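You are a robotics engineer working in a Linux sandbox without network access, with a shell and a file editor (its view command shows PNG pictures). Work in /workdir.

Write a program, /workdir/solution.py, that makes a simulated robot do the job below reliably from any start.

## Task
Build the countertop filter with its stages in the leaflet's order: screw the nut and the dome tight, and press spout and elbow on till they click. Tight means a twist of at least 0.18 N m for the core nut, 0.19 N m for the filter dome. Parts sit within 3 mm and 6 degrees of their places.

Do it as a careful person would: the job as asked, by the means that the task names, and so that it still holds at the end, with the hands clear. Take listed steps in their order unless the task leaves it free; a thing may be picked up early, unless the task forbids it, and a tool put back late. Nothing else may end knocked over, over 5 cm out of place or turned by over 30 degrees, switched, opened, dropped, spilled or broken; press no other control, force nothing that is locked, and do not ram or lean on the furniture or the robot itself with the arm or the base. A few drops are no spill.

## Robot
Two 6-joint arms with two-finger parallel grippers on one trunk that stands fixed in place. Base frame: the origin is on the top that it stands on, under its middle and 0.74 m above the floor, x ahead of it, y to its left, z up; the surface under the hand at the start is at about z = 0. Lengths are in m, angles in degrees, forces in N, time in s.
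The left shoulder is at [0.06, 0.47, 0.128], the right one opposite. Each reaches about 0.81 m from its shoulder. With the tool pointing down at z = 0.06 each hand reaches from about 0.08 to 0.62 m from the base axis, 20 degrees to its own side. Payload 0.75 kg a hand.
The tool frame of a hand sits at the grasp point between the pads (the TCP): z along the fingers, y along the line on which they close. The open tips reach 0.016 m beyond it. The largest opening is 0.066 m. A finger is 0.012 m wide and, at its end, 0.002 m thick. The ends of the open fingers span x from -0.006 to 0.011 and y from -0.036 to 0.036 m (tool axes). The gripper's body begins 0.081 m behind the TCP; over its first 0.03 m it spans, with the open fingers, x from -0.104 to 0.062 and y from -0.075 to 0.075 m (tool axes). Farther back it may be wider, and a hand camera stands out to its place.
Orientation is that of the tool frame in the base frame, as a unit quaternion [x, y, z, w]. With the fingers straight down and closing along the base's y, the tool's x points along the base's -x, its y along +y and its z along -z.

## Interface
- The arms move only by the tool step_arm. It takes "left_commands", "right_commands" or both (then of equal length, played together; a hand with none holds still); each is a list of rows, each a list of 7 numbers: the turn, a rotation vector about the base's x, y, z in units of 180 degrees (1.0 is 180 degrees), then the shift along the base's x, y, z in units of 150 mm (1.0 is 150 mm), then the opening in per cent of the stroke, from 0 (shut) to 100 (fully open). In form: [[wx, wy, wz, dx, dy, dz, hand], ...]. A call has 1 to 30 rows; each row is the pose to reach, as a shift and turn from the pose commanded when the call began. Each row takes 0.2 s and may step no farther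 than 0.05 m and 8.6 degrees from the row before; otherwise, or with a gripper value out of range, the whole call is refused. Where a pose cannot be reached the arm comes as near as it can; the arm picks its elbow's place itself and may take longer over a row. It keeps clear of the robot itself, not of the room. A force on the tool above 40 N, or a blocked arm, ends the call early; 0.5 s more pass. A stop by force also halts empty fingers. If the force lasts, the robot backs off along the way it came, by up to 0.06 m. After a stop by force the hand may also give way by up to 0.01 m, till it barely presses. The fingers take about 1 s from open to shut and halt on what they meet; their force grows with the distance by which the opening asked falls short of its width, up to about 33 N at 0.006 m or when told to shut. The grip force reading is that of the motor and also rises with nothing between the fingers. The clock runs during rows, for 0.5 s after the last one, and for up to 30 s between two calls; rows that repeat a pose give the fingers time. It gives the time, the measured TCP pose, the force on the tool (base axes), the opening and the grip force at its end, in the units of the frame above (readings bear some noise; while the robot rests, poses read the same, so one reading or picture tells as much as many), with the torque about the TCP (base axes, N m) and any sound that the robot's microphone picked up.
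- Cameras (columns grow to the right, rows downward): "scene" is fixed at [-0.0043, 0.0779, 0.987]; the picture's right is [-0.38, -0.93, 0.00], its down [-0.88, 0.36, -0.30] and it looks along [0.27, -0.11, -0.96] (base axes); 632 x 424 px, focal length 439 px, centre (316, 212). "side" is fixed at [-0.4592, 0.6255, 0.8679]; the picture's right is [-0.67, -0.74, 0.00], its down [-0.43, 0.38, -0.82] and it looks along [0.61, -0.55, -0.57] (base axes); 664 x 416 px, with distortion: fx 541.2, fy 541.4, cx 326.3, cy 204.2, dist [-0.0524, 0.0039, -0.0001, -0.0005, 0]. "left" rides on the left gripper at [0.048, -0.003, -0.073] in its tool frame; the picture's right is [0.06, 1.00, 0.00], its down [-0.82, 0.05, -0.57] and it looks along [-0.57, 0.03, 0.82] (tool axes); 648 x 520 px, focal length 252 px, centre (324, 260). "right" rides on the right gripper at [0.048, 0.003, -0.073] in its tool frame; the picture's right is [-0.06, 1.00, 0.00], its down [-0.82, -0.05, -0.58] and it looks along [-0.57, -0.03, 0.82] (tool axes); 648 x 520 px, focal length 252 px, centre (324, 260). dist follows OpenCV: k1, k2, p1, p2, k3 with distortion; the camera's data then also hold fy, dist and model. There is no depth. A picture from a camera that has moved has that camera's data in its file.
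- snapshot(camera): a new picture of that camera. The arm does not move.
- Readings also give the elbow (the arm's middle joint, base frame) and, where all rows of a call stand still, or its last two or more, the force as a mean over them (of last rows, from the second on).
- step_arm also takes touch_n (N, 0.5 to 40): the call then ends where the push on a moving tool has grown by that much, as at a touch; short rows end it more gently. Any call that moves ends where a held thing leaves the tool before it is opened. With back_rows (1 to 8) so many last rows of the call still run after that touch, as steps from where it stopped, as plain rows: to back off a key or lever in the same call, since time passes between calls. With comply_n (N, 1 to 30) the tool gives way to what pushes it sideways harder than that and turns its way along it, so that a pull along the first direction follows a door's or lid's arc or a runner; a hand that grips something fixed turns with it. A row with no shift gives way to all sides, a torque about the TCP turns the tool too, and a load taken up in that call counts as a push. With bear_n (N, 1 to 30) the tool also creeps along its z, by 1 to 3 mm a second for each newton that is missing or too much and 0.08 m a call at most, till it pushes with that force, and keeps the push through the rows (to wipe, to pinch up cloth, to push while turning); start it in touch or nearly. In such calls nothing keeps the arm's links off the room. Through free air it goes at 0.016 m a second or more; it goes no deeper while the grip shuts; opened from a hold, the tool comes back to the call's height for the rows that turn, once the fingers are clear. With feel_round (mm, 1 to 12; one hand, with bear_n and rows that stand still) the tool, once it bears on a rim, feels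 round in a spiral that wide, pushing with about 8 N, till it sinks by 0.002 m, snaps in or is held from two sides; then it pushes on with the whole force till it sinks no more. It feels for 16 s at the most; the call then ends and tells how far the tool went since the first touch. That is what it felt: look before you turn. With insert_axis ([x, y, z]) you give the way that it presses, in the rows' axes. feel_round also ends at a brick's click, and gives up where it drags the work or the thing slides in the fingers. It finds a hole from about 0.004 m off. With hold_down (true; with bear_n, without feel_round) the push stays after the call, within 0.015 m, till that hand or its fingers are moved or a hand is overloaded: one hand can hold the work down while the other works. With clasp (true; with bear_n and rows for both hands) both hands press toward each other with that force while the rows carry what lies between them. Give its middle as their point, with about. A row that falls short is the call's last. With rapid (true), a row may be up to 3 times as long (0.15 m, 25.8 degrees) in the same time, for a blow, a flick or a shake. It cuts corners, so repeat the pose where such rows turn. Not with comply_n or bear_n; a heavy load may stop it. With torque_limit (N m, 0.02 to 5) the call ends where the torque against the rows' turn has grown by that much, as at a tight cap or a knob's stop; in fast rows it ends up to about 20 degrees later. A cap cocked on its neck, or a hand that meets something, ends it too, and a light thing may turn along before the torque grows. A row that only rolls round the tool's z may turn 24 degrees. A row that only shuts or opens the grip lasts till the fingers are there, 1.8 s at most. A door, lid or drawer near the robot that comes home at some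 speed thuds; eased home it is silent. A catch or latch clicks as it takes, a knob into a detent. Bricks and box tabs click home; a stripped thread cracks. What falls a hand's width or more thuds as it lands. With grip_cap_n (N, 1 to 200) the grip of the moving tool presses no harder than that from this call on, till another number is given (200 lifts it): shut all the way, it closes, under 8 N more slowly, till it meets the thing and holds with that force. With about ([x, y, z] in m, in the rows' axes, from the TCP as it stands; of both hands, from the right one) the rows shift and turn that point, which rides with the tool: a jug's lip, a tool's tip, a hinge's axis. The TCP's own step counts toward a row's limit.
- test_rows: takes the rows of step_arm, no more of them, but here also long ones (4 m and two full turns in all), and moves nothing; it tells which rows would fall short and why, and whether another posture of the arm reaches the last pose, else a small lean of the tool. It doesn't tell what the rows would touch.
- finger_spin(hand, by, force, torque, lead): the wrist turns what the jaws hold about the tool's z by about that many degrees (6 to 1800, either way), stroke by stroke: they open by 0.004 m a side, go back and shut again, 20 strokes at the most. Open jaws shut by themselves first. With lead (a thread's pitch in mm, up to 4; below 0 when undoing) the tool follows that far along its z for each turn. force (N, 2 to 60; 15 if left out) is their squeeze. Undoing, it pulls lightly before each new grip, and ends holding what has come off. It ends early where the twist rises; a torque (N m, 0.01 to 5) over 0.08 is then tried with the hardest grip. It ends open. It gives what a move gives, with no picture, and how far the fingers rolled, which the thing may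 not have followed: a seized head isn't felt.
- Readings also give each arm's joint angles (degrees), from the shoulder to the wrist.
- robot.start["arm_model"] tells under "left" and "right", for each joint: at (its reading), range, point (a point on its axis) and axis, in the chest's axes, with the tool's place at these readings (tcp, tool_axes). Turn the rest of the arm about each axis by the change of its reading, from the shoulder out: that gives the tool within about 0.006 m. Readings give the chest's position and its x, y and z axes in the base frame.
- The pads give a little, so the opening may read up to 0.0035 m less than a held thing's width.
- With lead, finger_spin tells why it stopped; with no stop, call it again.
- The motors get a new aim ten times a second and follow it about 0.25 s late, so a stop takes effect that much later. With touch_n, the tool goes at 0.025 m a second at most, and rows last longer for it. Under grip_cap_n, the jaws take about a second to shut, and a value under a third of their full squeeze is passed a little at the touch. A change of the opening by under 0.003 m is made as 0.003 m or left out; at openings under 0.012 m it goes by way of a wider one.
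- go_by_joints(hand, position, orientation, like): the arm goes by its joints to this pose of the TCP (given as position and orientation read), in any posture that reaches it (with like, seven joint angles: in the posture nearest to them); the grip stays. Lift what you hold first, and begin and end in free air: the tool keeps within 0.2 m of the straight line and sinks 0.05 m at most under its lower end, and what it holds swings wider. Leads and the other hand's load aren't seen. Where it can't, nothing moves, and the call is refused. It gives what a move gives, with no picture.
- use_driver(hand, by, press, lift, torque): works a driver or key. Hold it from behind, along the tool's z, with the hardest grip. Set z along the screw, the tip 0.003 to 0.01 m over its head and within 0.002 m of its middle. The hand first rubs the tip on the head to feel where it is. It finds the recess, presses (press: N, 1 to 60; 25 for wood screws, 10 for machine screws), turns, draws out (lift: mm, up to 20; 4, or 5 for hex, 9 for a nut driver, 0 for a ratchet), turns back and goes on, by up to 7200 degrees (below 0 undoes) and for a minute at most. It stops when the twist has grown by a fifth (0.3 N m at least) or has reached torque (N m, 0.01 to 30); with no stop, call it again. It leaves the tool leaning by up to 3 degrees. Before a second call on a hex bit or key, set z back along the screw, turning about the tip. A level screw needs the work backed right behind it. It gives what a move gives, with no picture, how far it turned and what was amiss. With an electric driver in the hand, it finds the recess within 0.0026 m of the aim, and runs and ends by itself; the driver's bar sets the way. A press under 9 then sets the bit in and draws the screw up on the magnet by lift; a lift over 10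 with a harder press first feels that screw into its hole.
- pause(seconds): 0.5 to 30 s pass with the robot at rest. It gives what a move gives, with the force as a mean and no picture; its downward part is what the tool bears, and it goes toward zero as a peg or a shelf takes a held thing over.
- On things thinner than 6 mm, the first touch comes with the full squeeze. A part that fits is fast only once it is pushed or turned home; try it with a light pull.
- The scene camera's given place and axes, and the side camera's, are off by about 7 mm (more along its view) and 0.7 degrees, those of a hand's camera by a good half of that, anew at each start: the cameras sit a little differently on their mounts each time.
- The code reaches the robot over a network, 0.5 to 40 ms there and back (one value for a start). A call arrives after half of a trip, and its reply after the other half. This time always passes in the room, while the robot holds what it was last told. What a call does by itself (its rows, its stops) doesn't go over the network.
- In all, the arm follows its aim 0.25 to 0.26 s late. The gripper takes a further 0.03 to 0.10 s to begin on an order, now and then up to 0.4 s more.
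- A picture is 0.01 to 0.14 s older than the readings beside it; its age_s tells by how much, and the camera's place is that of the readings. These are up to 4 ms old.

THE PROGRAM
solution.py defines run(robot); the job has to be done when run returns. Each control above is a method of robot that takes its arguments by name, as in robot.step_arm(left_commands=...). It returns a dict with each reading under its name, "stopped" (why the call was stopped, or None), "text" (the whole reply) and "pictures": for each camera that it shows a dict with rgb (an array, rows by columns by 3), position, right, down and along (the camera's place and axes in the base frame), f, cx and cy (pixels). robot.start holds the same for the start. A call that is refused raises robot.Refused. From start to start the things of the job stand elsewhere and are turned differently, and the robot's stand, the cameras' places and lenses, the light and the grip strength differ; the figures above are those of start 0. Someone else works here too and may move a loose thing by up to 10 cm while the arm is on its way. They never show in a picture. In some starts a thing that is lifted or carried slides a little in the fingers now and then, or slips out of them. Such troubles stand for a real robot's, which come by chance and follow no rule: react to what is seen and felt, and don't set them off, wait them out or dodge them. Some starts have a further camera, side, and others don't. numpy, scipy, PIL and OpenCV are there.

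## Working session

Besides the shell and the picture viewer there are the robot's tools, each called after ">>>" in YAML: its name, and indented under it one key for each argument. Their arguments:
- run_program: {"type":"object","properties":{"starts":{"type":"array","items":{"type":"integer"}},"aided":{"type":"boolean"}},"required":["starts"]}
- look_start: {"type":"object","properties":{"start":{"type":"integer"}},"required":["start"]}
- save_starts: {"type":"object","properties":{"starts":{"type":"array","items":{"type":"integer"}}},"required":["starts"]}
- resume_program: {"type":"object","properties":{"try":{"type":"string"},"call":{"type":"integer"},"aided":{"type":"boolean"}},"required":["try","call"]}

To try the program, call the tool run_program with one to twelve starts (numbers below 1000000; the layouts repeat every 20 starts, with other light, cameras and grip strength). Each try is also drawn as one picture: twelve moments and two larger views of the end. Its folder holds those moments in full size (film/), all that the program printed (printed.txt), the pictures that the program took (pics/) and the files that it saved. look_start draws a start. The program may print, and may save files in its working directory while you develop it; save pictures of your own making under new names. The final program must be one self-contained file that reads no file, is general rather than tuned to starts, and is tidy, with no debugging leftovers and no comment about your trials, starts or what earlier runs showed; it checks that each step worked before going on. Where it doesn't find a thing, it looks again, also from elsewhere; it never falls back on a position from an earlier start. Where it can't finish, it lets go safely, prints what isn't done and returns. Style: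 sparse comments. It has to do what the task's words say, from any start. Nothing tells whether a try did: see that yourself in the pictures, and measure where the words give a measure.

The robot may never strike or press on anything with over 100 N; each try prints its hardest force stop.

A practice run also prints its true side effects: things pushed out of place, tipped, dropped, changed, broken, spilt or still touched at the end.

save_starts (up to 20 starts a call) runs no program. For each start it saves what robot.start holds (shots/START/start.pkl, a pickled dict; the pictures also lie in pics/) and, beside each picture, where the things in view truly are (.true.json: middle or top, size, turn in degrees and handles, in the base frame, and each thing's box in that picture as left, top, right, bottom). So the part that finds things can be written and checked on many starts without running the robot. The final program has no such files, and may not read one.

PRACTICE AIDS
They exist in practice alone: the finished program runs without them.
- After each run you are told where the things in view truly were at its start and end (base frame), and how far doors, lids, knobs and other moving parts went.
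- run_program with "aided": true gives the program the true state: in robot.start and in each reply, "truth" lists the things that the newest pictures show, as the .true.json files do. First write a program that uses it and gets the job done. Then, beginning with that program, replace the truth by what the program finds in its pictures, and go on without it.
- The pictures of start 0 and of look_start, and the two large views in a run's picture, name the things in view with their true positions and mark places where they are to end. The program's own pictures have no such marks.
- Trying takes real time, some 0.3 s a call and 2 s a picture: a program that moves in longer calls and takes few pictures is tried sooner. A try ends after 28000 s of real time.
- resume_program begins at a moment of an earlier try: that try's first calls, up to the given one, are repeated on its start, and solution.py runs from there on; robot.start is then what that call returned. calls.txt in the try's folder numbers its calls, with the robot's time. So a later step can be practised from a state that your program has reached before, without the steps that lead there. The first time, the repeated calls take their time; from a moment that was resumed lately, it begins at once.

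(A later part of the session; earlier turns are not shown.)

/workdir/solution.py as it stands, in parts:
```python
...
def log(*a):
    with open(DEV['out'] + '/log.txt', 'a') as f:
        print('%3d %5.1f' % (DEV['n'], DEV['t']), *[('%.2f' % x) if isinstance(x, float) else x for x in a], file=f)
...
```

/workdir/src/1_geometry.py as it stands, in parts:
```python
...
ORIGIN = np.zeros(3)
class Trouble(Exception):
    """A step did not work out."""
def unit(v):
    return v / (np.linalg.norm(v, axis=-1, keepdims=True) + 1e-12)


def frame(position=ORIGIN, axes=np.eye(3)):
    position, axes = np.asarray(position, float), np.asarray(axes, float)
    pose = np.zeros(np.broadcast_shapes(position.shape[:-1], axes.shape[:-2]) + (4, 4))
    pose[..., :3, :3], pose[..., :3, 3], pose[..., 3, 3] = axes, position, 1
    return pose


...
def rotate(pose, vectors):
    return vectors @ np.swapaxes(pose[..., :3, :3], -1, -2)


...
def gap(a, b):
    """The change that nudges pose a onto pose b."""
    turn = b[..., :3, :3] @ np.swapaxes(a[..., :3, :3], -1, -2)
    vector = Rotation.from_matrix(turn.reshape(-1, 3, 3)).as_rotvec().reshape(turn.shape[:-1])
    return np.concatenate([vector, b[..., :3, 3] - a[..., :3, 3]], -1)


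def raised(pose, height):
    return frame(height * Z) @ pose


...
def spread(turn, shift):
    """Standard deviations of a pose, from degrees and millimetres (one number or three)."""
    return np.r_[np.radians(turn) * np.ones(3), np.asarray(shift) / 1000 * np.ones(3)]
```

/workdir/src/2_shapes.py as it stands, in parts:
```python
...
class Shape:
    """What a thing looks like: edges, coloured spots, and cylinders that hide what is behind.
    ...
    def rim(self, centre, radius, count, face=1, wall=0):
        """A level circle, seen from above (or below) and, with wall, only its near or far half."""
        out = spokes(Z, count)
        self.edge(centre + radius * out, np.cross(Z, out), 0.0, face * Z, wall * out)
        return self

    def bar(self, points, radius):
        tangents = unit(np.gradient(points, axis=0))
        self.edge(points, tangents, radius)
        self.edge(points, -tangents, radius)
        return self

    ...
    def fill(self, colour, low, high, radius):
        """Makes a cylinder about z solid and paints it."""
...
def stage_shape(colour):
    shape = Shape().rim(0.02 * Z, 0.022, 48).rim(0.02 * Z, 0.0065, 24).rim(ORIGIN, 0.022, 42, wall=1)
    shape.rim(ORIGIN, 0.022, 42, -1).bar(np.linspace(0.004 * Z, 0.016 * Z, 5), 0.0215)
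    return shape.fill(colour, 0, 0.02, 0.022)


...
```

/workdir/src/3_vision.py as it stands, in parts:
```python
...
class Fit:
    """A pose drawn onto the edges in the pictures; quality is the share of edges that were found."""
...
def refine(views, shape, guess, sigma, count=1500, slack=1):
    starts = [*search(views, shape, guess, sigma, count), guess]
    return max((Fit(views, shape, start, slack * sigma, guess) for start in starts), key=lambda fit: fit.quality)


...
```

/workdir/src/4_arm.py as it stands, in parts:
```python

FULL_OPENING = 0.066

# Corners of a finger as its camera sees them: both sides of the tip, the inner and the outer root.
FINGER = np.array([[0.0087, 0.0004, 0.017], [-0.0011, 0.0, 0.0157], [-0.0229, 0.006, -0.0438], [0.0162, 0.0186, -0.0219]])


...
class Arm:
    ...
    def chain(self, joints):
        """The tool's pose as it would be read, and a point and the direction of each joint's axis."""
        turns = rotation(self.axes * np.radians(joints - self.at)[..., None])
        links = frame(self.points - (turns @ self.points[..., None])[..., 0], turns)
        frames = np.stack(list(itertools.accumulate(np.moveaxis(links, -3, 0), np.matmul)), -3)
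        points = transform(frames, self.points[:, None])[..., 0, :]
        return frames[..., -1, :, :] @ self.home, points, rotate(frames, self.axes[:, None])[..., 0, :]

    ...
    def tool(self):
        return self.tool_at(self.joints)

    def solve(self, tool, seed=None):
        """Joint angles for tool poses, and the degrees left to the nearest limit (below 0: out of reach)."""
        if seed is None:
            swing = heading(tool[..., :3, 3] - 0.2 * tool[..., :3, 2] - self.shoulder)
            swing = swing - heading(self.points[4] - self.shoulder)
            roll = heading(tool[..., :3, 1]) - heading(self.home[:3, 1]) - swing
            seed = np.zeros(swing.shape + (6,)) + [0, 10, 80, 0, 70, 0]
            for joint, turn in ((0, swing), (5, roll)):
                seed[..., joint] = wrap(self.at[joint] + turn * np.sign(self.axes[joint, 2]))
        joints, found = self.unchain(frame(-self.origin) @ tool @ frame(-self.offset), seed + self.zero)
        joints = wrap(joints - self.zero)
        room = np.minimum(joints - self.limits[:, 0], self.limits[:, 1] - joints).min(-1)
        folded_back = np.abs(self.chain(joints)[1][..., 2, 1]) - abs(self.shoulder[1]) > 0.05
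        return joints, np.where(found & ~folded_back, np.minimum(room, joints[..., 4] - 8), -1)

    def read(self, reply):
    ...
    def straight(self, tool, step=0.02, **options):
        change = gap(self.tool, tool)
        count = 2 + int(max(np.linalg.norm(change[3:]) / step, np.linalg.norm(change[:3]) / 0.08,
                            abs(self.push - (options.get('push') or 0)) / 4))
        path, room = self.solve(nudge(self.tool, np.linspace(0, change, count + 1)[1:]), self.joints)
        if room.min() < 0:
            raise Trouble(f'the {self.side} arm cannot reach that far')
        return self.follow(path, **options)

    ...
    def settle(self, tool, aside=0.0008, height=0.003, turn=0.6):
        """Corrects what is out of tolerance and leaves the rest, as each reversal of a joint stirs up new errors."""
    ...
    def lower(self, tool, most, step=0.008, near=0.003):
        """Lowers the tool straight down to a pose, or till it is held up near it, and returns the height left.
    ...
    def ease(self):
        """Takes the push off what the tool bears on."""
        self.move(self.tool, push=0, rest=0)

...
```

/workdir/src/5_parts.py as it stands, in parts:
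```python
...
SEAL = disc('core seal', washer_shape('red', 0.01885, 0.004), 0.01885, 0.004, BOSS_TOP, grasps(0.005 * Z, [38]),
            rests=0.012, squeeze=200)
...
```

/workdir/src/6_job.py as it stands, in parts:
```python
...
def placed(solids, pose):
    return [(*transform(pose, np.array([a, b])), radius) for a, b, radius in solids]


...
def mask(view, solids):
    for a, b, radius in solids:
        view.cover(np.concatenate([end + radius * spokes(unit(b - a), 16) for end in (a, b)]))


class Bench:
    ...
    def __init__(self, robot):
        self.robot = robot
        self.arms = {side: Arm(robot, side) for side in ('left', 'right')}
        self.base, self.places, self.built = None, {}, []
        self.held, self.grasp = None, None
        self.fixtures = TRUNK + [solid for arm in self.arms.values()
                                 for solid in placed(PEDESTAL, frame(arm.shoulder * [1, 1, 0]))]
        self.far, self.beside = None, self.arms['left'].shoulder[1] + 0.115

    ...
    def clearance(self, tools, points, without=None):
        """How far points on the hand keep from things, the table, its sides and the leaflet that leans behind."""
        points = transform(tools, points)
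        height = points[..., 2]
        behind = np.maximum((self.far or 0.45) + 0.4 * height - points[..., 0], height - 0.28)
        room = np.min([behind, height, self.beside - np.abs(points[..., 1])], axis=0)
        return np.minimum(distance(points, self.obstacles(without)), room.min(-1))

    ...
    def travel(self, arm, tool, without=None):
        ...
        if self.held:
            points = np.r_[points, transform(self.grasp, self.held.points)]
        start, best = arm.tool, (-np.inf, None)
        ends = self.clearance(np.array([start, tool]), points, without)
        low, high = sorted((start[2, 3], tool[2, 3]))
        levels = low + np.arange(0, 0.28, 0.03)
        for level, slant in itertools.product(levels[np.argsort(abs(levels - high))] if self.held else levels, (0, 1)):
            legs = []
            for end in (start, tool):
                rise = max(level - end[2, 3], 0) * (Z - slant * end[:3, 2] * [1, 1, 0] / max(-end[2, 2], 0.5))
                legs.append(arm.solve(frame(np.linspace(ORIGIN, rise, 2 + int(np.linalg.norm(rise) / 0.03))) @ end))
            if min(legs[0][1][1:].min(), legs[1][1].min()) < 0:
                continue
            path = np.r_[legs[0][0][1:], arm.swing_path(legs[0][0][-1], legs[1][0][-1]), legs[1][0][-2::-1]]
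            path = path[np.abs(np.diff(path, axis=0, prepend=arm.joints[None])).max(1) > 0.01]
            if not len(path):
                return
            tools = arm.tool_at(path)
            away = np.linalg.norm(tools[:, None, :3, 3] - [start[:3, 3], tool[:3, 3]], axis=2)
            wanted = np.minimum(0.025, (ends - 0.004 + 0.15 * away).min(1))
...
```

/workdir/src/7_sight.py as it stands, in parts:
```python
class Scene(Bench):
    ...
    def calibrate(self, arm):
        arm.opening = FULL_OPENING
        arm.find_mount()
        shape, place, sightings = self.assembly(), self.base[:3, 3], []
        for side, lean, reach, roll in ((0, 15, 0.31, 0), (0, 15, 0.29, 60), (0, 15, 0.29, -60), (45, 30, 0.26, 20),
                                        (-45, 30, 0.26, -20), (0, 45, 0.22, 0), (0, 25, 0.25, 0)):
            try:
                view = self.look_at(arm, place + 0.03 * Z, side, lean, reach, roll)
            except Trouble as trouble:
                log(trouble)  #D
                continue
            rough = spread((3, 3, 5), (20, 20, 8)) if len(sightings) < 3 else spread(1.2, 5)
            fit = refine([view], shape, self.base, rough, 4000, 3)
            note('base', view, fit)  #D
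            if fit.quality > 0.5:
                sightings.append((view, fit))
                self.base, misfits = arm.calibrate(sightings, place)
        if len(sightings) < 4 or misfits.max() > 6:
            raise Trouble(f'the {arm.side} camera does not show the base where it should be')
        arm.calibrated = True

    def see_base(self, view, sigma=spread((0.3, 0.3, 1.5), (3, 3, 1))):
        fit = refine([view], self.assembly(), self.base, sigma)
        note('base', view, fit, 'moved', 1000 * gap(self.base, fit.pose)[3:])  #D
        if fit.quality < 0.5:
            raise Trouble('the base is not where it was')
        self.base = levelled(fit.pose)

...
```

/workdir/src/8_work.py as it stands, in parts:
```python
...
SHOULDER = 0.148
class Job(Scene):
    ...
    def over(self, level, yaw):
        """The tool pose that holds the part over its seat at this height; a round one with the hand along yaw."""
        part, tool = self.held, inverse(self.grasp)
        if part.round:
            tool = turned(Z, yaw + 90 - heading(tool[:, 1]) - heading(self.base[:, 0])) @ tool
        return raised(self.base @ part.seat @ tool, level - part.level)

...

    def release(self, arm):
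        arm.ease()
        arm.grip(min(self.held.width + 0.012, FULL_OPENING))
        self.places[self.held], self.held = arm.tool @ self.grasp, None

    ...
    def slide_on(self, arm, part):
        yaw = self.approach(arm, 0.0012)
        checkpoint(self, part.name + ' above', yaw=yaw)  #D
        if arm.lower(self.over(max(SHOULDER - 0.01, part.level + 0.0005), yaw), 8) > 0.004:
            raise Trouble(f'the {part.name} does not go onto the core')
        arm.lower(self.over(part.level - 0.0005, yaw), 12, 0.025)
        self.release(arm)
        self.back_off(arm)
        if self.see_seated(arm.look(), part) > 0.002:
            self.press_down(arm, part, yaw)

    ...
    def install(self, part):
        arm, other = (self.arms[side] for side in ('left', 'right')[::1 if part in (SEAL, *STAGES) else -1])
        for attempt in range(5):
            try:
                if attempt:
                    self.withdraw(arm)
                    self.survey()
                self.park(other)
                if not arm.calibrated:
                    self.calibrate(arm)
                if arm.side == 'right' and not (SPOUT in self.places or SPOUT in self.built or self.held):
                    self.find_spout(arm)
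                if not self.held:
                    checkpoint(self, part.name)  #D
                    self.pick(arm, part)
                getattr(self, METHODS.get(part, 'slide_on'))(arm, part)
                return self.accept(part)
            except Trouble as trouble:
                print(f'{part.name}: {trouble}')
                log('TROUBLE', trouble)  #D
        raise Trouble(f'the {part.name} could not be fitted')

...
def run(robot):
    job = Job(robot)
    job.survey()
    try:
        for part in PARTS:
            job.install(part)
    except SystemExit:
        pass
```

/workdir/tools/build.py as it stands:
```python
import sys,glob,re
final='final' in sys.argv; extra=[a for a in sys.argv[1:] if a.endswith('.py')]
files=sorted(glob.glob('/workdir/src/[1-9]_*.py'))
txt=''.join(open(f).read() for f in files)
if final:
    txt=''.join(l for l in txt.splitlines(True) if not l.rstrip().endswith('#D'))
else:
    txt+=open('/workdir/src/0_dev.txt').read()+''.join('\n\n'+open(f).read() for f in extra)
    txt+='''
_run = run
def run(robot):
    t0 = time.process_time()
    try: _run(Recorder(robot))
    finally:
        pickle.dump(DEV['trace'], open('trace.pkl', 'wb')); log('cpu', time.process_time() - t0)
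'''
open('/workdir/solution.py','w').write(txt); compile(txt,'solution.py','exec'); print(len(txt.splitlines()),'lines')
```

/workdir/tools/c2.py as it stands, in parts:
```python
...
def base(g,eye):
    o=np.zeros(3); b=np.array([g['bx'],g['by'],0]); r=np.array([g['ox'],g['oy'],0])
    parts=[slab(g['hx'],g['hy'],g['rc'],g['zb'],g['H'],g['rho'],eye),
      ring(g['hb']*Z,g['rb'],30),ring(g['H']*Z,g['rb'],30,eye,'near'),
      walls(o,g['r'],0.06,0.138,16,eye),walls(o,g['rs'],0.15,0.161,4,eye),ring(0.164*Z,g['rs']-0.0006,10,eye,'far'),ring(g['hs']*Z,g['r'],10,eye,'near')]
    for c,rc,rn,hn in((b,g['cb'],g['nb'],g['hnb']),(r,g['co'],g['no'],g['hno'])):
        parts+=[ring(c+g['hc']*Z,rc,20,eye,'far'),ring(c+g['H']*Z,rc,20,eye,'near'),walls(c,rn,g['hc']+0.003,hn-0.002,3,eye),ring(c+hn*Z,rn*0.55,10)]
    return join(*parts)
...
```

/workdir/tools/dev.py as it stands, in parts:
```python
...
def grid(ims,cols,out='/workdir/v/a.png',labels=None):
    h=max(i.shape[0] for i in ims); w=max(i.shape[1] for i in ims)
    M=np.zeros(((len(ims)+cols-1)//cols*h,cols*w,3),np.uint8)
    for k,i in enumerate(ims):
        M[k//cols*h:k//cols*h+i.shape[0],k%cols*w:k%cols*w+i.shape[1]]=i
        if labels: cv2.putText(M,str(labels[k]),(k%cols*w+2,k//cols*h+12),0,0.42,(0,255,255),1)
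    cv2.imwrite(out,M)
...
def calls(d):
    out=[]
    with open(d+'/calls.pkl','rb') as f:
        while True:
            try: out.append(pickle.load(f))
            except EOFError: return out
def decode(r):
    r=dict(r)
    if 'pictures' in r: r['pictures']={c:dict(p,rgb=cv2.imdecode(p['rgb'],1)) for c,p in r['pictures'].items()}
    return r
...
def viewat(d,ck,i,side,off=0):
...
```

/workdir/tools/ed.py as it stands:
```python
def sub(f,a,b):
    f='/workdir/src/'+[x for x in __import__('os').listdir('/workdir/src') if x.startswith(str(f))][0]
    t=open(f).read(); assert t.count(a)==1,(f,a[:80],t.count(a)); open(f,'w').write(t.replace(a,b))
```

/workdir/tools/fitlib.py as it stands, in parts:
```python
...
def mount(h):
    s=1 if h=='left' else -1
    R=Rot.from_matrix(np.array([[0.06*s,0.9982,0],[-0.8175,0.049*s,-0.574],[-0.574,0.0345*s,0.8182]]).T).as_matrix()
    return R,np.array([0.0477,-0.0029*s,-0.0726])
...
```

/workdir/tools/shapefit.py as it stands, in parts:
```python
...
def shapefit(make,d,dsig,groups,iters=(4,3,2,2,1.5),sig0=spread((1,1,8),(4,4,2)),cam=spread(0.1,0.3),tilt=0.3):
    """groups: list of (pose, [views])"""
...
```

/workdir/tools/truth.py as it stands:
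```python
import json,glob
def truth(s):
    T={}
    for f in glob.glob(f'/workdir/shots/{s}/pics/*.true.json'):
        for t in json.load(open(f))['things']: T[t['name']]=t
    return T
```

```bash
cd /workdir; grep "calibrated right" runs/022_start0/log.txt | sed -n '7p' | cut -c1-200;  grep "calibrated right" runs/022_start1/log.txt | sed -n '7p' | cut -c1-200; grep "calibrated left" runs/022_start*/log.txt | grep -v "misfit \[[^ ]*\( *[^ ]*\)\{0,5\}\]" | cut -c1-200; sed -n '/calibrated right/,/TROUBLE/p' runs/022_start0/log.txt | head -22 | grep "base q" | cut -c1-150; tail -9 runs/022_start3/log.txt | cut -c1-150; sed -n '/===== carbon stage/,/TROUBLE/p' runs/022_start16/log.txt | head -40| grep -v "spot\|settle" | cut -c1-160
```

```text
280 421.0 calibrated right [-0.05  0.16 -0.35 -1.19  1.24  0.01] [-0.87  0.32 -1.37] [9.77 9.46 0.  ] 131.11 misfit [0.65 1.12 1.21 3.01 7.54 1.39 3.68]
349 507.3 calibrated right [ 0.05  0.54 -0.35 -1.47  1.82 -0.91] [-0.74  0.39  0.1 ] [-4.5  10.46  0.  ] -154.82 misfit [5.39 5.43 2.08 9.42 6.37 1.79 7.09]
runs/022_start0/log.txt: 18  40.9 calibrated left [-0.03  0.16  0.63 -1.41 -1.62 -0.2 ] [ 0.25 -0.68 -1.38] [4.23 1.91 0.  ] 131.76 misfit [0.68 1.6  0.8  1.59 2.01 1.48 0.67]
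runs/022_start16/log.txt: 18  39.8 calibrated left [ 0.05  0.14  0.17 -2.18  0.16 -0.04] [ 0.23 -0.19 -0.32] [-8.59 -2.69  0.  ] 97.13 misfit [0.7  1.69 1.54 1.39 1.43 0.95 0.91]
runs/022_start3/log.txt: 18  34.8 calibrated left [-0.09 -0.1  -0.04  2.86  2.43  0.54] [ 0.33 -1.09  0.22] [18.16 17.41  0.  ] -36.80 misfit [1.47 1.23 1.82 1.88 1.07 1.45 1.18]
270 401.3 base q 0.91 n 442 c 0.17 [248.18 -51.1   -0.44] tilt [-0.11  0.09] yaw 131.3
272 407.1 base q 0.84 n 403 c 0.13 [248.95 -51.43   0.13] tilt [-0.04 -0.22] yaw 130.9
274 410.5 base q 0.82 n 497 c 0.12 [247.58 -50.47   0.66] tilt [0.51 0.27] yaw 130.8
276 414.9 base q 0.84 n 522 c 0.15 [250.35 -51.28  -0.16] tilt [-1.55 -0.17] yaw 131.0
278 418.6 base q 0.88 n 511 c 0.14 [248.61 -52.5   -0.26] tilt [-0.18  0.17] yaw 131.4
280 421.0 base q 0.87 n 486 c 0.13 [249.3  -51.3   -0.79] tilt [-0.39 -0.45] yaw 131.3
105 154.3 spot stone stage q 0.66 n 101 c 0.70 [293.12 374.36   3.94] tilt [-0.09  0.11] yaw 0.0
105 154.3 plan alloy stage (np.int64(0), np.int64(22)) 2.88
105 154.3 travel left [203.89 377.61  52.43] level 0.32 1 margin -49.7 [23.55 13.6 ]
105 154.3 TROUBLE the left arm finds no clear way
105 154.3 TROUBLE the left arm cannot reach that far
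105 154.3 TROUBLE the left arm cannot reach that far
105 154.3 TROUBLE the left arm cannot reach that far
105 154.3 TROUBLE the left arm cannot reach that far
105 154.3 cpu 21.63
148 216.9 ===== carbon stage
148 216.9 travel left [351.29 226.77 197.06] level 0.11 0 margin 9.6 [ 21.68 156.38]
150 220.1 plan carbon stage (np.int64(0), np.int64(8)) 2.24
150 220.1 travel left [400.62 182.58  48.65] level 0.05 0 margin 4.0 [164.81  13.6 ]
152 225.7 carbon stage q 0.79 n 89 c 0.66 [400.73 187.87   1.33] tilt [ 0.39 -0.09] yaw 0.0 moved [-0.43  2.22 -1.62]
154 227.8    lower 16.09 push 0.7 [ 0.22 -0.15] [-0.17  0.01  0.05] [ 8.2 -9.6 -2.1] 65.90
155 229.2    lower 9.17 push 1.0 [ 0.49 -0.43] [0.25 0.47 0.1 ] [-0.6 -1.4  3. ] 65.90
156 230.6    lower 1.44 push 0.2 [ 0.29 -0.76] [-0.09 -0.21 -0.1 ] [-4.5  4.5  2.1] 65.90
157 231.5    lower -0.47 push -0.5 [-0.5  -0.26] [-0.09 -0.21 -0.1 ] [-7.   6.6  1.3] 65.90
158 233.2 gripped 41.60 19.00
159 234.5 travel left [356.21 -32.49 200.49] level 0.23 0 margin 4.0 [23.49 15.  ]
162 242.7 held q 0.79 n 89 c 0.52 [355.19 -31.81 177.97] tilt [ 1.18 -0.37] yaw -140.9 moved [-1.03  0.53  0.89] [ 0.06 -0.83 -0.01]
162 242.7 base q 0.73 n 227 c 0.18 [370.98 -51.    -0.42] tilt [ 0.3  -0.19] yaw 97.0 moved [ 1.22 -0.24 -0.56]
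162 242.7    misplaced [ 24.84 178.39   1.24]
164 244.7 held q 0.80 n 89 c 0.55 [371.14 -50.37 168.39] tilt [ 0.23 -0.41] yaw -140.3 moved [-0.01 -0.    0.  ] [0.02 0.05 0.  ]
164 244.7 base q 0.80 n 162 c 0.17 [370.74 -50.67  -0.26] tilt [-0.08  0.05] yaw 97.2 moved [-0.23  0.33  0.16]
164 244.7    misplaced [  0.5  168.65   0.47]
164 244.7 ===== carbon stage above
164 244.7    lower 30.66 push -0.6 [-0.48 -0.15] [-0.41 -0.23  0.02] [-6.4 10.7 -3.6] 41.60
165 246.8    lower 21.40 push -0.5 [-0.45  0.61] [-0.2   0.44  0.02] [  8.5 -12.2   1.5] 41.60
166 248.1    lower 14.51 push 0.4 [0.63 0.23] [ 0.33 -0.01  0.18] [  6.1 -12.4   0.6] 41.60
167 249.4    lower 10.04 push 1.5 [-0.37 -0.24] [ 0.53  0.06 -0.31] [ 0.6 -3.1  3.2] 41.60
168 250.7    lower 8.34 push 4.3 [-1.1  1. ] [ 0.88  0.43 -0.21] [ 0.4 -2.9  7. ] 41.60
169 251.9    lower 8.26 push 8.6 [-1.06  1.28] [ 0.43  0.45 -0.1 ] [-0.3 -1.2  5.7] 41.60
169 251.9 TROUBLE the carbon stage does not go onto the core
178 275.4 ===== carbon stage above
178 275.4    lower 32.23 push 0.3 [-0.51 -0.37] [ 0.19  0.3  -0.42] [-2.4  5.4 -0.8] 41.60
179 277.6    lower 24.29 push 0.0 [0.91 0.79] [ 0.3   0.17 -0.22] [ 0.4 -1.2  3.9] 41.60
180 278.9    lower 16.54 push 0.1 [1.1  0.97] [-0.02  0.03  0.55] [-1.4  0.8  1.7] 41.60
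181 280.2    lower 8.88 push 0.1 [0.35 0.92] [ 0.22  0.08 -0.01] [ 1.9 -6.3  4.3] 41.60
182 281.5    lower 5.95 push 2.1 [-0.82  1.67] [ 0.82  0.4  -0.  ] [ 2.5 -6.8  4.9] 41.60
183 282.9    lower 1.29 push 1.6 [-0.42  0.24] [0.18 0.22 0.  ] [ 2.9 -6.8  3.3] 41.60
184 283.8    lower -1.48 push -0.6 [-0.41 -1.18] [-0.26  0.18 -0.  ] [ 2.9 -8.   3.6] 41.60
184 283.8    lower 55.02 push -0.6 [-0.41 -1.18] [-0.26  0.18 -0.  ] [ 2.9 -8.   3.6] 41.60
```

```bash
cd /workdir; grep "held q" runs/022_start16/log.txt | cut -c1-26 | tr '\n' ' '; python3 - <<'E'
import cv2,glob,sys
sys.argv=['']
exec(open('/workdir/tools/dev.py').read())
ims=[]
for d,i in (('022_start16',164),('022_start1',None)):
    fs=sorted(glob.glob('runs/%s/fits/*held.jpg'%d))
    if i is None: i=max(int(os.path.basename(f)[:3]) for f in fs if int(os.path.basename(f)[:3])<208)
    im=cv2.imread('runs/%s/fits/%03d_held.jpg'%(d,i)); ims.append(cv2.resize(im[300:560,480:820],None,fx=2,fy=2,interpolation=cv2.INTER_CUBIC))
    L=calls('runs/'+d); im=decode(L[i][2])['pictures']['left']['rgb'][150:280,240:410,::-1]; ims.append(cv2.resize(im,None,fx=4,fy=4,interpolation=cv2.INTER_CUBIC))
grid(ims,2)
E
```

```text
 35  69.4 held q 0.97 n 77  37  71.1 held q 0.99 n 77  43  76.5 held q 0.91 n 77  46  78.9 held q 0.94 n 77  54  87.9 held q 0.79 n 77  96 147.2 held q 0.85 n 91  99 150.0 held q 0.84 n 91 124 190.2 held q 0.83 n 89 131 196.6 held q 0.89 n 89 134 199.2 held q 0.85 n 89 162 242.7 held q 0.79 n 89 164 244.7 held q 0.80 n 89 175 272.6 held q 0.79 n 89 178 275.4 held q 0.78 n 89 205 317.2 held q 0.85 n 91 212 323.8 held q 0.88 n 91 215 326.6 held q 0.86 n 91 241 368.4 held q 0.84 n 89 245 372.5 held q 0.85 n 89 252 379.2 held q 0.84 n 89 
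```

View /workdir/v/a.png

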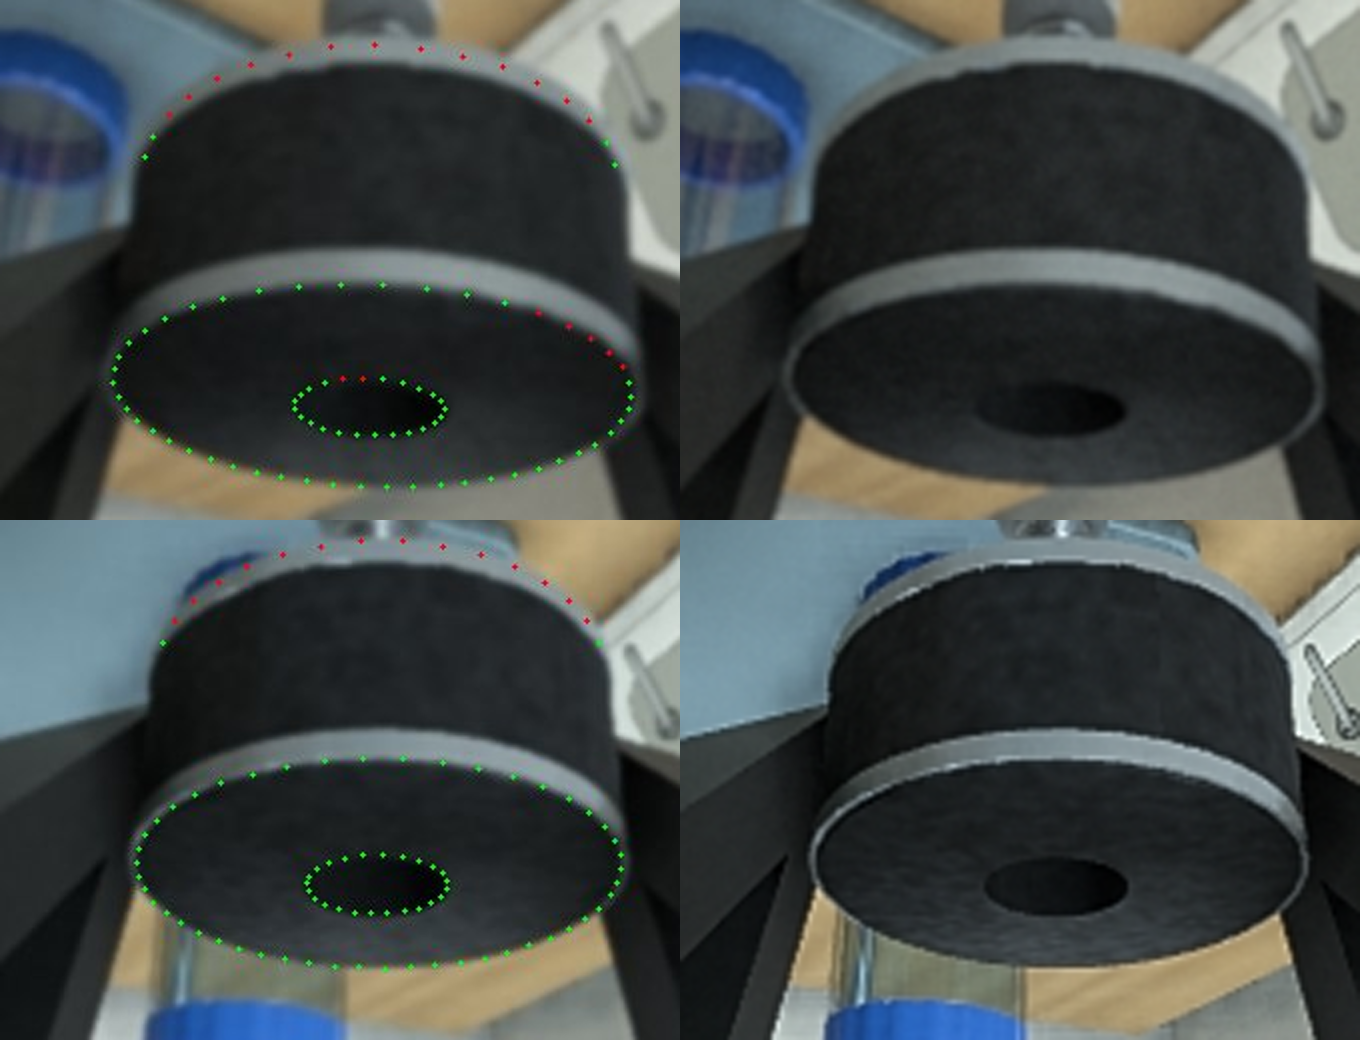

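```bash
cd /workdir; cat tools/shapefit.py | head -40
```

```text
exec(open('/workdir/tools/dev.py').read())
import inspect
LL={}
def getview(d,i,off,place,free=None):
    if d not in LL: LL[d]=calls('runs/'+d)
    v=View(list(decode(LL[d][i-off][2])['pictures'].values())[0]); v.place=place
    if free is not None: v.free=free
    return v
def shapefit(make,d,dsig,groups,iters=(4,3,2,2,1.5),sig0=spread((1,1,8),(4,4,2)),cam=spread(0.1,0.3),tilt=0.3):
    """groups: list of (pose, [views])"""
    d0=np.array(d); d=d0.copy(); dsig=np.array(dsig)*1e-3+1e-9
    poses=[p for p,vs in groups]
    if sig0 is not None: poses=[refine(vs[:1],make(d),p,sig0).pose for p,vs in groups]
    if sig0 is not None: poses=[Fit(vs,make(d),p,sig0,widths=(7,5,3)).pose for p,(_,vs) in zip(poses,groups)]
    if sig0 is not None: poses=[upright(p[:3,3],heading(p[:,0])) for p in poses]
    V=[(g,v) for g,(_,vs) in enumerate(groups) for v in vs]; psig=spread((tilt,tilt,10),5)
    x=np.zeros(len(d)+6*len(groups)+6*len(V)); nd=len(d); ng=len(groups)
    def unpack(x):
        P=[nudge(p,x[nd+6*g:nd+6*g+6]*psig) for g,p in enumerate(poses)]
        return d0+x[:nd]*dsig,P,[nudge(P[g],x[nd+6*ng+6*k:nd+6*ng+6*k+6]*cam) for k,(g,v) in enumerate(V)]
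    for w in iters:
        dd,P,PV=unpack(x); sh=make(dd); T=[]
        for (g,v),p in zip(V,PV):
            local=inverse(v.place)@p; pts,ac,seen=outline(sh.edges,local); px=v.pixels(pts); seen&=v.free[v.index(px)]
            seen[seen]=~hidden(transform(inverse(local),pts[seen]),inverse(local)[:3,3],sh.solids)
            n=unit(ac[seen,:2]); off,c=nearest_edges(v,px[seen],n,w); T.append((seen,n,px[seen]+n*off[:,None],np.clip(c/0.12,0,1)))
        def res(x):
            dd,P,PV=unpack(x); E=make(dd).edges
            if len(E)!=len(sh.edges): E=sh.edges
            r=[((v.pixels(outline(E[s],inverse(v.place)@p)[0])-q)*n).sum(1)*wt/0.6 for (g,v),p,(s,n,q,wt) in zip(V,PV,T)]
            r=np.concatenate(r); r=np.sign(r)*np.sqrt(np.log1p(r**2))
            return np.r_[r,x]
        x=least_squares(res,x,max_nfev=8,diff_step=None,x_scale=1.0).x
    dd,P,PV=unpack(x); print('d',np.round(dd*1000,2).tolist())
    for p in P: print('   pose',1000*p[:3,3],'yaw %.1f'%heading(p[:,0]),np.degrees(p[:2,2]))
    ims=[]
    for (g,v),p in zip(V,PV):
        f=Fit([v],make(dd),p,spread((2,2,3),2),widths=(2,2,2)); print('   view q %.2f n %d'%(f.quality,f.count),'own-common',1000*gap(P[g],f.pose)[3:],np.degrees(gap(P[g],f.pose)[:3]))
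        ims.append(draw(v,fit=f,crop='auto',pad=8,size=340))
    return dd,ims
```

```bash
cd /workdir; cat > /tmp/a.py <<'E'
exec(open('/workdir/tools/shapefit.py').read())
def make(d):
    face,band,hole,wall,top=d
    s=Shape().rim(0.02*Z,face,48).rim(0.02*Z,hole,24)
    for h in (0,band,0.02-band): s.rim(h*Z,0.022 if h==0 else wall,42,wall=1)
    return s.fill('black',0,0.02,0.021)
G=[]
for d,cks in (('022_start16',None),('022_start1',None),('022_start0',None)):
    for ck in sorted(glob.glob('runs/%s/ck_*stage_above.pkl'%d)):
        i=int(os.path.basename(ck)[3:6])
        if any(g[2]==(d,os.path.basename(ck)[7:11]) for g in G): continue
        try: job,a,v=viewat('runs/'+d,ck,i,'left')
        except Exception as e: print(ck,e); continue
        v.free=v.bare
        G.append((a.tool@job.grasp,[v],(d,os.path.basename(ck)[7:11])))
d0=[0.02135,0.0026,0.0064,0.022,0.02]
G2=[(Fit(vs,make(d0),p,spread(3,4),widths=(5,3,2,2)).pose,vs) for p,vs,_ in G]
for (p,_,n),(q,_) in zip(G,G2): print(n,1000*gap(p,q)[3:],np.degrees(gap(p,q)[:2]))
dd,ims=shapefit(make,d0,[0.5,0.5,0.3,0.3,0],G2,iters=(2,2,1.5),sig0=None,tilt=2)
grid(ims[:10],5)
E
python3 /tmp/a.py 2>&1 | grep -v pose | cut -c1-100
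```

```text
('022_start16', 'sedi') [-0.09  0.01  0.18] [-0.42  0.35]
('022_start16', 'allo') [-0.77  0.74  0.59] [0.19 0.07]
('022_start16', 'carb') [-1.24  1.83  1.04] [0.4  0.16]
('022_start16', 'mine') [-0.1   0.37  0.23] [ 0.44 -0.38]
('022_start16', 'ston') [-0.76  0.77  0.58] [0.28 0.17]
('022_start1', 'sedi') [ 0.   -0.02  0.11] [-0.45 -0.15]
('022_start1', 'allo') [-0.48  0.95  0.6 ] [ 0.38 -0.06]
('022_start1', 'carb') [-0.82  1.77  1.04] [0.46 0.12]
('022_start1', 'mine') [-0.47  0.76  0.44] [-0.3   0.06]
('022_start1', 'ston') [-0.52  1.07  0.6 ] [0.47 0.03]
('022_start0', 'sedi') [ 0.03 -0.28  0.01] [-0.83 -0.06]
('022_start0', 'allo') [-0.43  0.72  0.53] [ 0.36 -0.03]
('022_start0', 'carb') [-0.65  0.74  0.49] [0.22 0.32]
('022_start0', 'mine') [-0.59  1.11  0.62] [0.63 0.05]
('022_start0', 'ston') [-0.6   0.82  0.56] [0.46 0.18]
d [21.83, 2.43, 6.43, 22.18, 20.0]
   view q 0.77 n 123 own-common [ 0.06 -0.15 -0.06] [-0.3   0.18 -0.01]
   view q 0.91 n 120 own-common [-0.06  0.02  0.03] [0.02 0.01 0.  ]
   view q 0.92 n 120 own-common [ 0.25 -0.28 -0.19] [ 0.06  0.03 -0.  ]
   view q 0.90 n 123 own-common [-0.02 -0.02  0.01] [ 0.01  0.11 -0.  ]
   view q 0.91 n 123 own-common [-0.   -0.03 -0.05] [-0.03  0.07 -0.  ]
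   view q 0.85 n 123 own-common [ 0.14 -0.36 -0.12] [ 0.11  0.05 -0.  ]
   view q 0.92 n 123 own-common [-0.    0.17  0.12] [ 0.15 -0.18  0.  ]
   view q 0.98 n 123 own-common [ 0.   -0.01 -0.02] [ 0.02  0.01 -0.  ]
   view q 0.91 n 123 own-common [-0.03  0.09  0.09] [-0.02 -0.07 -0.  ]
   view q 0.93 n 123 own-common [-0.07  0.1   0.04] [0.15 0.05 0.  ]
   view q 0.85 n 123 own-common [ 0.01 -0.05 -0.02] [ 0.05  0.07 -0.  ]
   view q 0.89 n 123 own-common [0.03 0.17 0.09] [ 0.2  -0.19 -0.  ]
   view q 1.00 n 123 own-common [ 0.1  -0.19 -0.12] [-0.06 -0.03  0.  ]
   view q 0.89 n 123 own-common [-0.03  0.05  0.05] [0.04 0.02 0.  ]
   view q 0.90 n 123 own-common [0.04 0.19 0.09] [ 0.18 -0.16 -0.  ]
```

View /workdir/v/a.png

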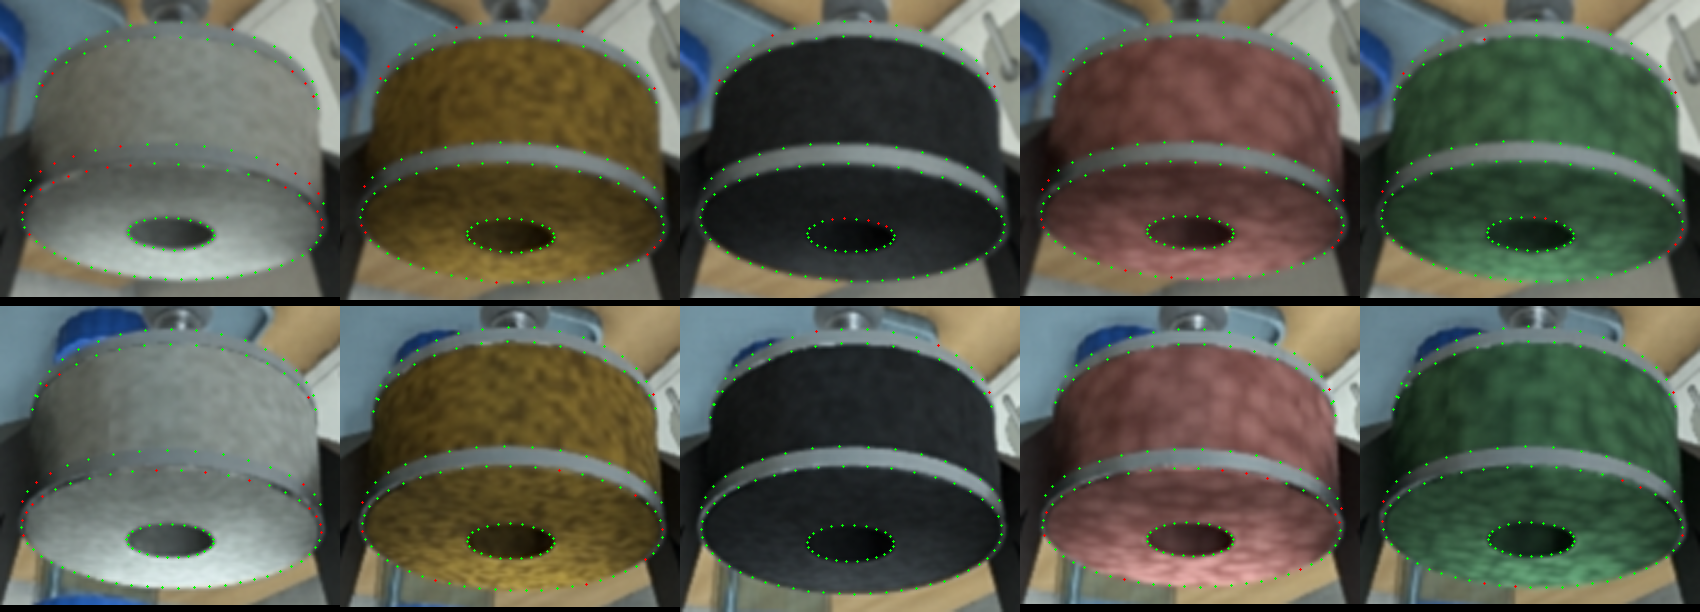

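```bash
cd /workdir; python3 - <<'E'
exec(open('/workdir/tools/ed.py').read())
sub(2,"""    shape = Shape().rim(0.02 * Z, 0.022, 48).rim(0.02 * Z, 0.0065, 24).rim(ORIGIN, 0.022, 42, wall=1)
    shape.rim(ORIGIN, 0.022, 42, -1).bar(np.linspace(0.004 * Z, 0.016 * Z, 5), 0.0215)
    return shape.fill(colour, 0, 0.02, 0.022)""","""    shape = Shape().rim(0.02 * Z, 0.0218, 48).rim(0.02 * Z, 0.0064, 24).rim(ORIGIN, 0.0218, 42, -1)
    for height in (0, 0.0024, 0.0176):
        shape.rim(height * Z, 0.0221, 36, wall=1)
    return shape.bar(np.linspace(0.005 * Z, 0.015 * Z, 4), 0.0217).fill(colour, 0, 0.02, 0.0217)""")
E
cat > /tmp/a.py <<'E'
exec(open('/workdir/tools/dev.py').read())
for d in ('022_start16','022_start1','022_start0'):
    lines=open('runs/%s/log.txt'%d).read().split('\n'); cks=sorted(glob.glob('runs/%s/ck_*'%d))
    seat=[int(l[:3]) for l in lines if ' seated q' in l]
    for i in seat:
        ck=[c for c in cks if int(os.path.basename(c)[3:6])<i][-1]
        job,a,v=viewat('runs/'+d,ck,i,'left'); p=job.held; w=v.free.copy(); mask(v,placed(p.bulk,job.base@p.seat)); job.see_base(v); v.free=w
        seat=job.base@p.seat; f=refine([v],p.shape,seat,spread((1.5,1.5,0.01),(4,4,4))); o=1000*gap(seat,f.pose)[3:]
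        u=unit((seat[:3,3]-v.place[:3,3])*[1,1,0]); print(d,p.name[:6],'q %.2f c %.2f'%(f.quality,f.colour),'away %.2f side %.2f up %.2f'%(o@u,o@np.cross(Z,u),o[2]))
E
python3 /tmp/a.py
```

```text
022_start16 core s q 0.69 c 0.35 away -0.10 side -0.24 up -0.53
022_start16 sedime q 0.66 c 0.47 away 1.70 side 0.77 up -0.80
022_start16 alloy  q 0.70 c 0.34 away 0.99 side 0.84 up -0.95
022_start16 carbon q 0.79 c 0.64 away 2.13 side 0.32 up -2.22
022_start16 minera q 0.80 c 0.56 away 2.11 side -0.38 up -2.18
022_start16 stone  q 0.86 c 0.40 away 1.99 side -0.11 up -1.43
022_start1 core s q 0.67 c 0.53 away 0.12 side 0.30 up 0.02
022_start1 sedime q 0.74 c 0.48 away 0.48 side 0.24 up -0.58
022_start1 alloy  q 0.81 c 0.51 away 2.27 side -0.15 up -1.93
022_start1 carbon q 0.79 c 0.66 away 2.48 side -0.33 up -1.95
022_start1 minera q 0.80 c 0.72 away 0.40 side 0.31 up -0.41
022_start1 stone  q 0.90 c 0.46 away 1.96 side -0.74 up -0.82
022_start0 core s q 0.72 c 0.48 away 0.90 side -0.35 up -0.12
022_start0 sedime q 0.75 c 0.74 away 0.85 side -0.26 up -0.74
022_start0 alloy  q 0.84 c 0.49 away 2.82 side -0.10 up -2.52
022_start0 carbon q 0.82 c 0.66 away 2.32 side -0.08 up -2.01
022_start0 minera q 0.84 c 0.61 away 0.71 side -0.68 up -0.63
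022_start0 stone  q 0.84 c 0.52 away 0.47 side 0.32 up -0.74
```

```bash
cd /workdir; cat > /tmp/a.py <<'E'
exec(open('/workdir/tools/dev.py').read())
def make(c,face,wall,hole,top):
    shape = Shape().rim(top * Z, face, 48).rim(top * Z, hole, 24)
    for height in (0.02-top, 0.0025, 0.0175): shape.rim(height * Z, wall, 36, wall=1)
    return shape.bar(np.linspace(0.005 * Z, 0.015 * Z, 4), face).fill(c, 0, 0.02, 0.021)
V=[];H=[]
for d in ('022_start16','022_start1','022_start0'):
    lines=open('runs/%s/log.txt'%d).read().split('\n'); cks=sorted(glob.glob('runs/%s/ck_*'%d))
    for i in [int(l[:3]) for l in lines if ' seated q' in l]:
        ck=[c for c in cks if int(os.path.basename(c)[3:6])<i][-1]
        job,a,v=viewat('runs/'+d,ck,i,'left'); p=job.held; w=v.free.copy(); mask(v,placed(p.bulk,job.base@p.seat)); job.built=[]; mask(v,placed([(0.04*Z,(p.level+.001)*Z,0.023)],job.base)); job.see_base(v); v.free=w
        if p is SEAL: continue
        V.append((p,v,job.base@p.seat))
        job,a,v=viewat('runs/'+d,ck,int(os.path.basename(ck)[3:6]),'left'); v.free=v.bare; H.append((p,v,a.tool@job.grasp))
for prm in ((.0218,.0221,.0064,.02),(.0214,.0218,.0063,.02),(.0214,.022,.0063,.02),(.0215,.0218,.0063,.0198),(.0212,.0216,.0063,.0198)):
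  for name,S in (('seat',V),('held',H)):
    O=[]
    for p,v,seat in S:
        sh=make(list(p.shape.spots)[0],*prm); f=Fit([v],sh,seat,spread((1.5,1.5,0.01),(4,4,4))); o=1000*gap(seat,f.pose)[3:]
        u=unit((seat[:3,3]-v.place[:3,3])*[1,1,0]); O.append([o@u,o[2],f.quality])
    O=np.array(O); print(prm,name,'mean',O.mean(0),'by stage away',O[:,0].reshape(3,5).mean(0))
E
python3 /tmp/a.py
```

```text
(0.0218, 0.0221, 0.0064, 0.02) seat mean [ 1.04 -0.95  0.8 ] by stage away [1.03 1.59 2.28 0.12 0.15]
(0.0218, 0.0221, 0.0064, 0.02) held mean [-0.28  0.18  0.87] by stage away [ 0.23 -0.39 -0.79 -0.24 -0.2 ]
(0.0214, 0.0218, 0.0063, 0.02) seat mean [-0.11 -0.16  0.78] by stage away [-0.1   0.41  0.89 -0.62 -1.11]
(0.0214, 0.0218, 0.0063, 0.02) held mean [-1.13  0.57  0.84] by stage away [-0.34 -1.31 -1.71 -1.1  -1.2 ]
(0.0214, 0.022, 0.0063, 0.02) seat mean [ 0.47 -0.44  0.77] by stage away [ 0.52  0.86  1.49  0.03 -0.57]
(0.0214, 0.022, 0.0063, 0.02) held mean [-0.69  0.42  0.82] by stage away [ 0.11 -0.77 -1.39 -0.67 -0.75]
(0.0215, 0.0218, 0.0063, 0.0198) seat mean [-0.27  0.02  0.8 ] by stage away [-0.76  0.35  0.68 -0.5  -1.14]
(0.0215, 0.0218, 0.0063, 0.0198) held mean [-1.44  0.83  0.87] by stage away [-1.21 -1.43 -1.94 -1.31 -1.29]
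(0.0212, 0.0216, 0.0063, 0.0198) seat mean [-1.06  0.64  0.78] by stage away [-1.61 -0.51 -0.17 -1.38 -1.64]
(0.0212, 0.0216, 0.0063, 0.0198) held mean [-1.93  1.07  0.86] by stage away [-1.51 -1.9  -2.48 -1.87 -1.87]
```

```bash
cd /workdir; python3 - <<'E'
exec(open('/workdir/tools/ed.py').read())
sub(2,"""    shape = Shape().rim(0.02 * Z, 0.0218, 48).rim(0.02 * Z, 0.0064, 24).rim(ORIGIN, 0.0218, 42, -1)
    for height in (0, 0.0024, 0.0176):
        shape.rim(height * Z, 0.0221, 36, wall=1)
    return shape.bar(np.linspace(0.005 * Z, 0.015 * Z, 4), 0.0217).fill(colour, 0, 0.02, 0.0217)""",
"""    shape = Shape().rim(0.0199 * Z, 0.0216, 48).rim(0.0199 * Z, 0.00635, 24).rim(ORIGIN, 0.0216, 42, -1)
    for height in (0, 0.0025, 0.0175):
        shape.rim(height * Z, 0.02195, 36, wall=1)
    return shape.bar(np.linspace(0.005 * Z, 0.015 * Z, 4), 0.0216).fill(colour, 0, 0.0199, 0.0216)""")
sub(4,"""        folded_back = np.abs(self.chain(joints)[1][..., 2, 1]) - abs(self.shoulder[1]) > 0.05
        return joints, np.where(found & ~folded_back, np.minimum(room, joints[..., 4] - 8), -1)""",
"""        wall = 400 * (self.chain(joints)[1][..., 2, 1] - WALL - 0.055)
        return joints, np.where(found, np.min([room, wall, joints[..., 4] - 8], axis=0), -90)""")
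sub(4,"FULL_OPENING = 0.066\n","FULL_OPENING = 0.066\n\n# A wall may stand this close beside the right arm, whose elbow swings back towards it.\nWALL = -0.585\n")
sub(4,"        if room.min() < 0:\n","        if room.min() < -3:\n")
sub(6,"self.far, self.beside = None, self.arms['left'].shoulder[1] + 0.115","self.far = None")
sub(6,"self.beside - np.abs(points[..., 1])","points[..., 1] - WALL")
sub(6,"the table, its sides and","the table, the wall and")
sub(6,"""            for end in (start, tool):
""","""            for end, seed in ((start, arm.joints), (tool, None)):
""")
sub(6,"/ 0.03))) @ end))","/ 0.03))) @ end, seed))")
sub(6,"if min(legs[0][1][1:].min(), legs[1][1].min()) < 0:","if min(legs[0][1].min(), legs[1][1].min()) < min(legs[0][1][0], 0) - 0.5:")
sub(7,"misfits.max() > 6","misfits.max() > 16")
sub(8,"""    def release(self, arm):""","""    def thread(self, arm, level, yaw, most, hop=0.0014):
        \"\"\"Lowers the held part to this height. Where it is held up, it is lifted and tried a little aside.\"\"\"
        ahead = unit(rotate(arm.tool, -arm.mount[:3, 3]) * [1, 1, 0])
        across, left = np.cross(Z, ahead), 0
        for shift in hop * np.array([ORIGIN, ahead, -ahead, across, -across]):
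            goal = frame(shift) @ self.over(level, yaw)
            if left:
                arm.ease()
                arm.settle(raised(goal, left + 0.004), 0.0006, 0.002)
            if (left := arm.lower(goal, most)) < 0.004:
                self.base = frame(shift) @ self.base
                return
        raise Trouble(f'the {self.held.name} is held up above its seat')

    def release(self, arm):""")
sub(8,"""        if arm.lower(self.over(max(SHOULDER - 0.01, part.level + 0.0005), yaw), 8) > 0.004:
            raise Trouble(f'the {part.name} does not go onto the core')
""","""        self.thread(arm, max(SHOULDER - 0.008, part.level), yaw, 7)
""")
sub(8,"""    except SystemExit:
        pass""","""    except (SystemExit, Trouble) as trouble:
        print('Not done:', trouble)""")
sub(8,"""                print(f'{part.name}: {trouble}')
""","")
E
python3 tools/sim.py 0 1 3 2>&1 | cut -c1-250; python3 tools/build.py
```

```text
Not done: 
0 calls 170 t 327 cpu 5 tight [] plans 5.42 2.60 2.61 2.24 2.12 2.15 0.77 2.46 []
Not done: 
1 calls 168 t 316 cpu 4 tight [] plans 4.60 1.91 2.08 2.10 2.05 2.03 1.26 2.80 []
Not done: 
3 calls 172 t 327 cpu 6 tight [] plans 5.71 2.99 3.22 2.94 2.75 2.37 0.79 2.58 []
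1333 lines
```

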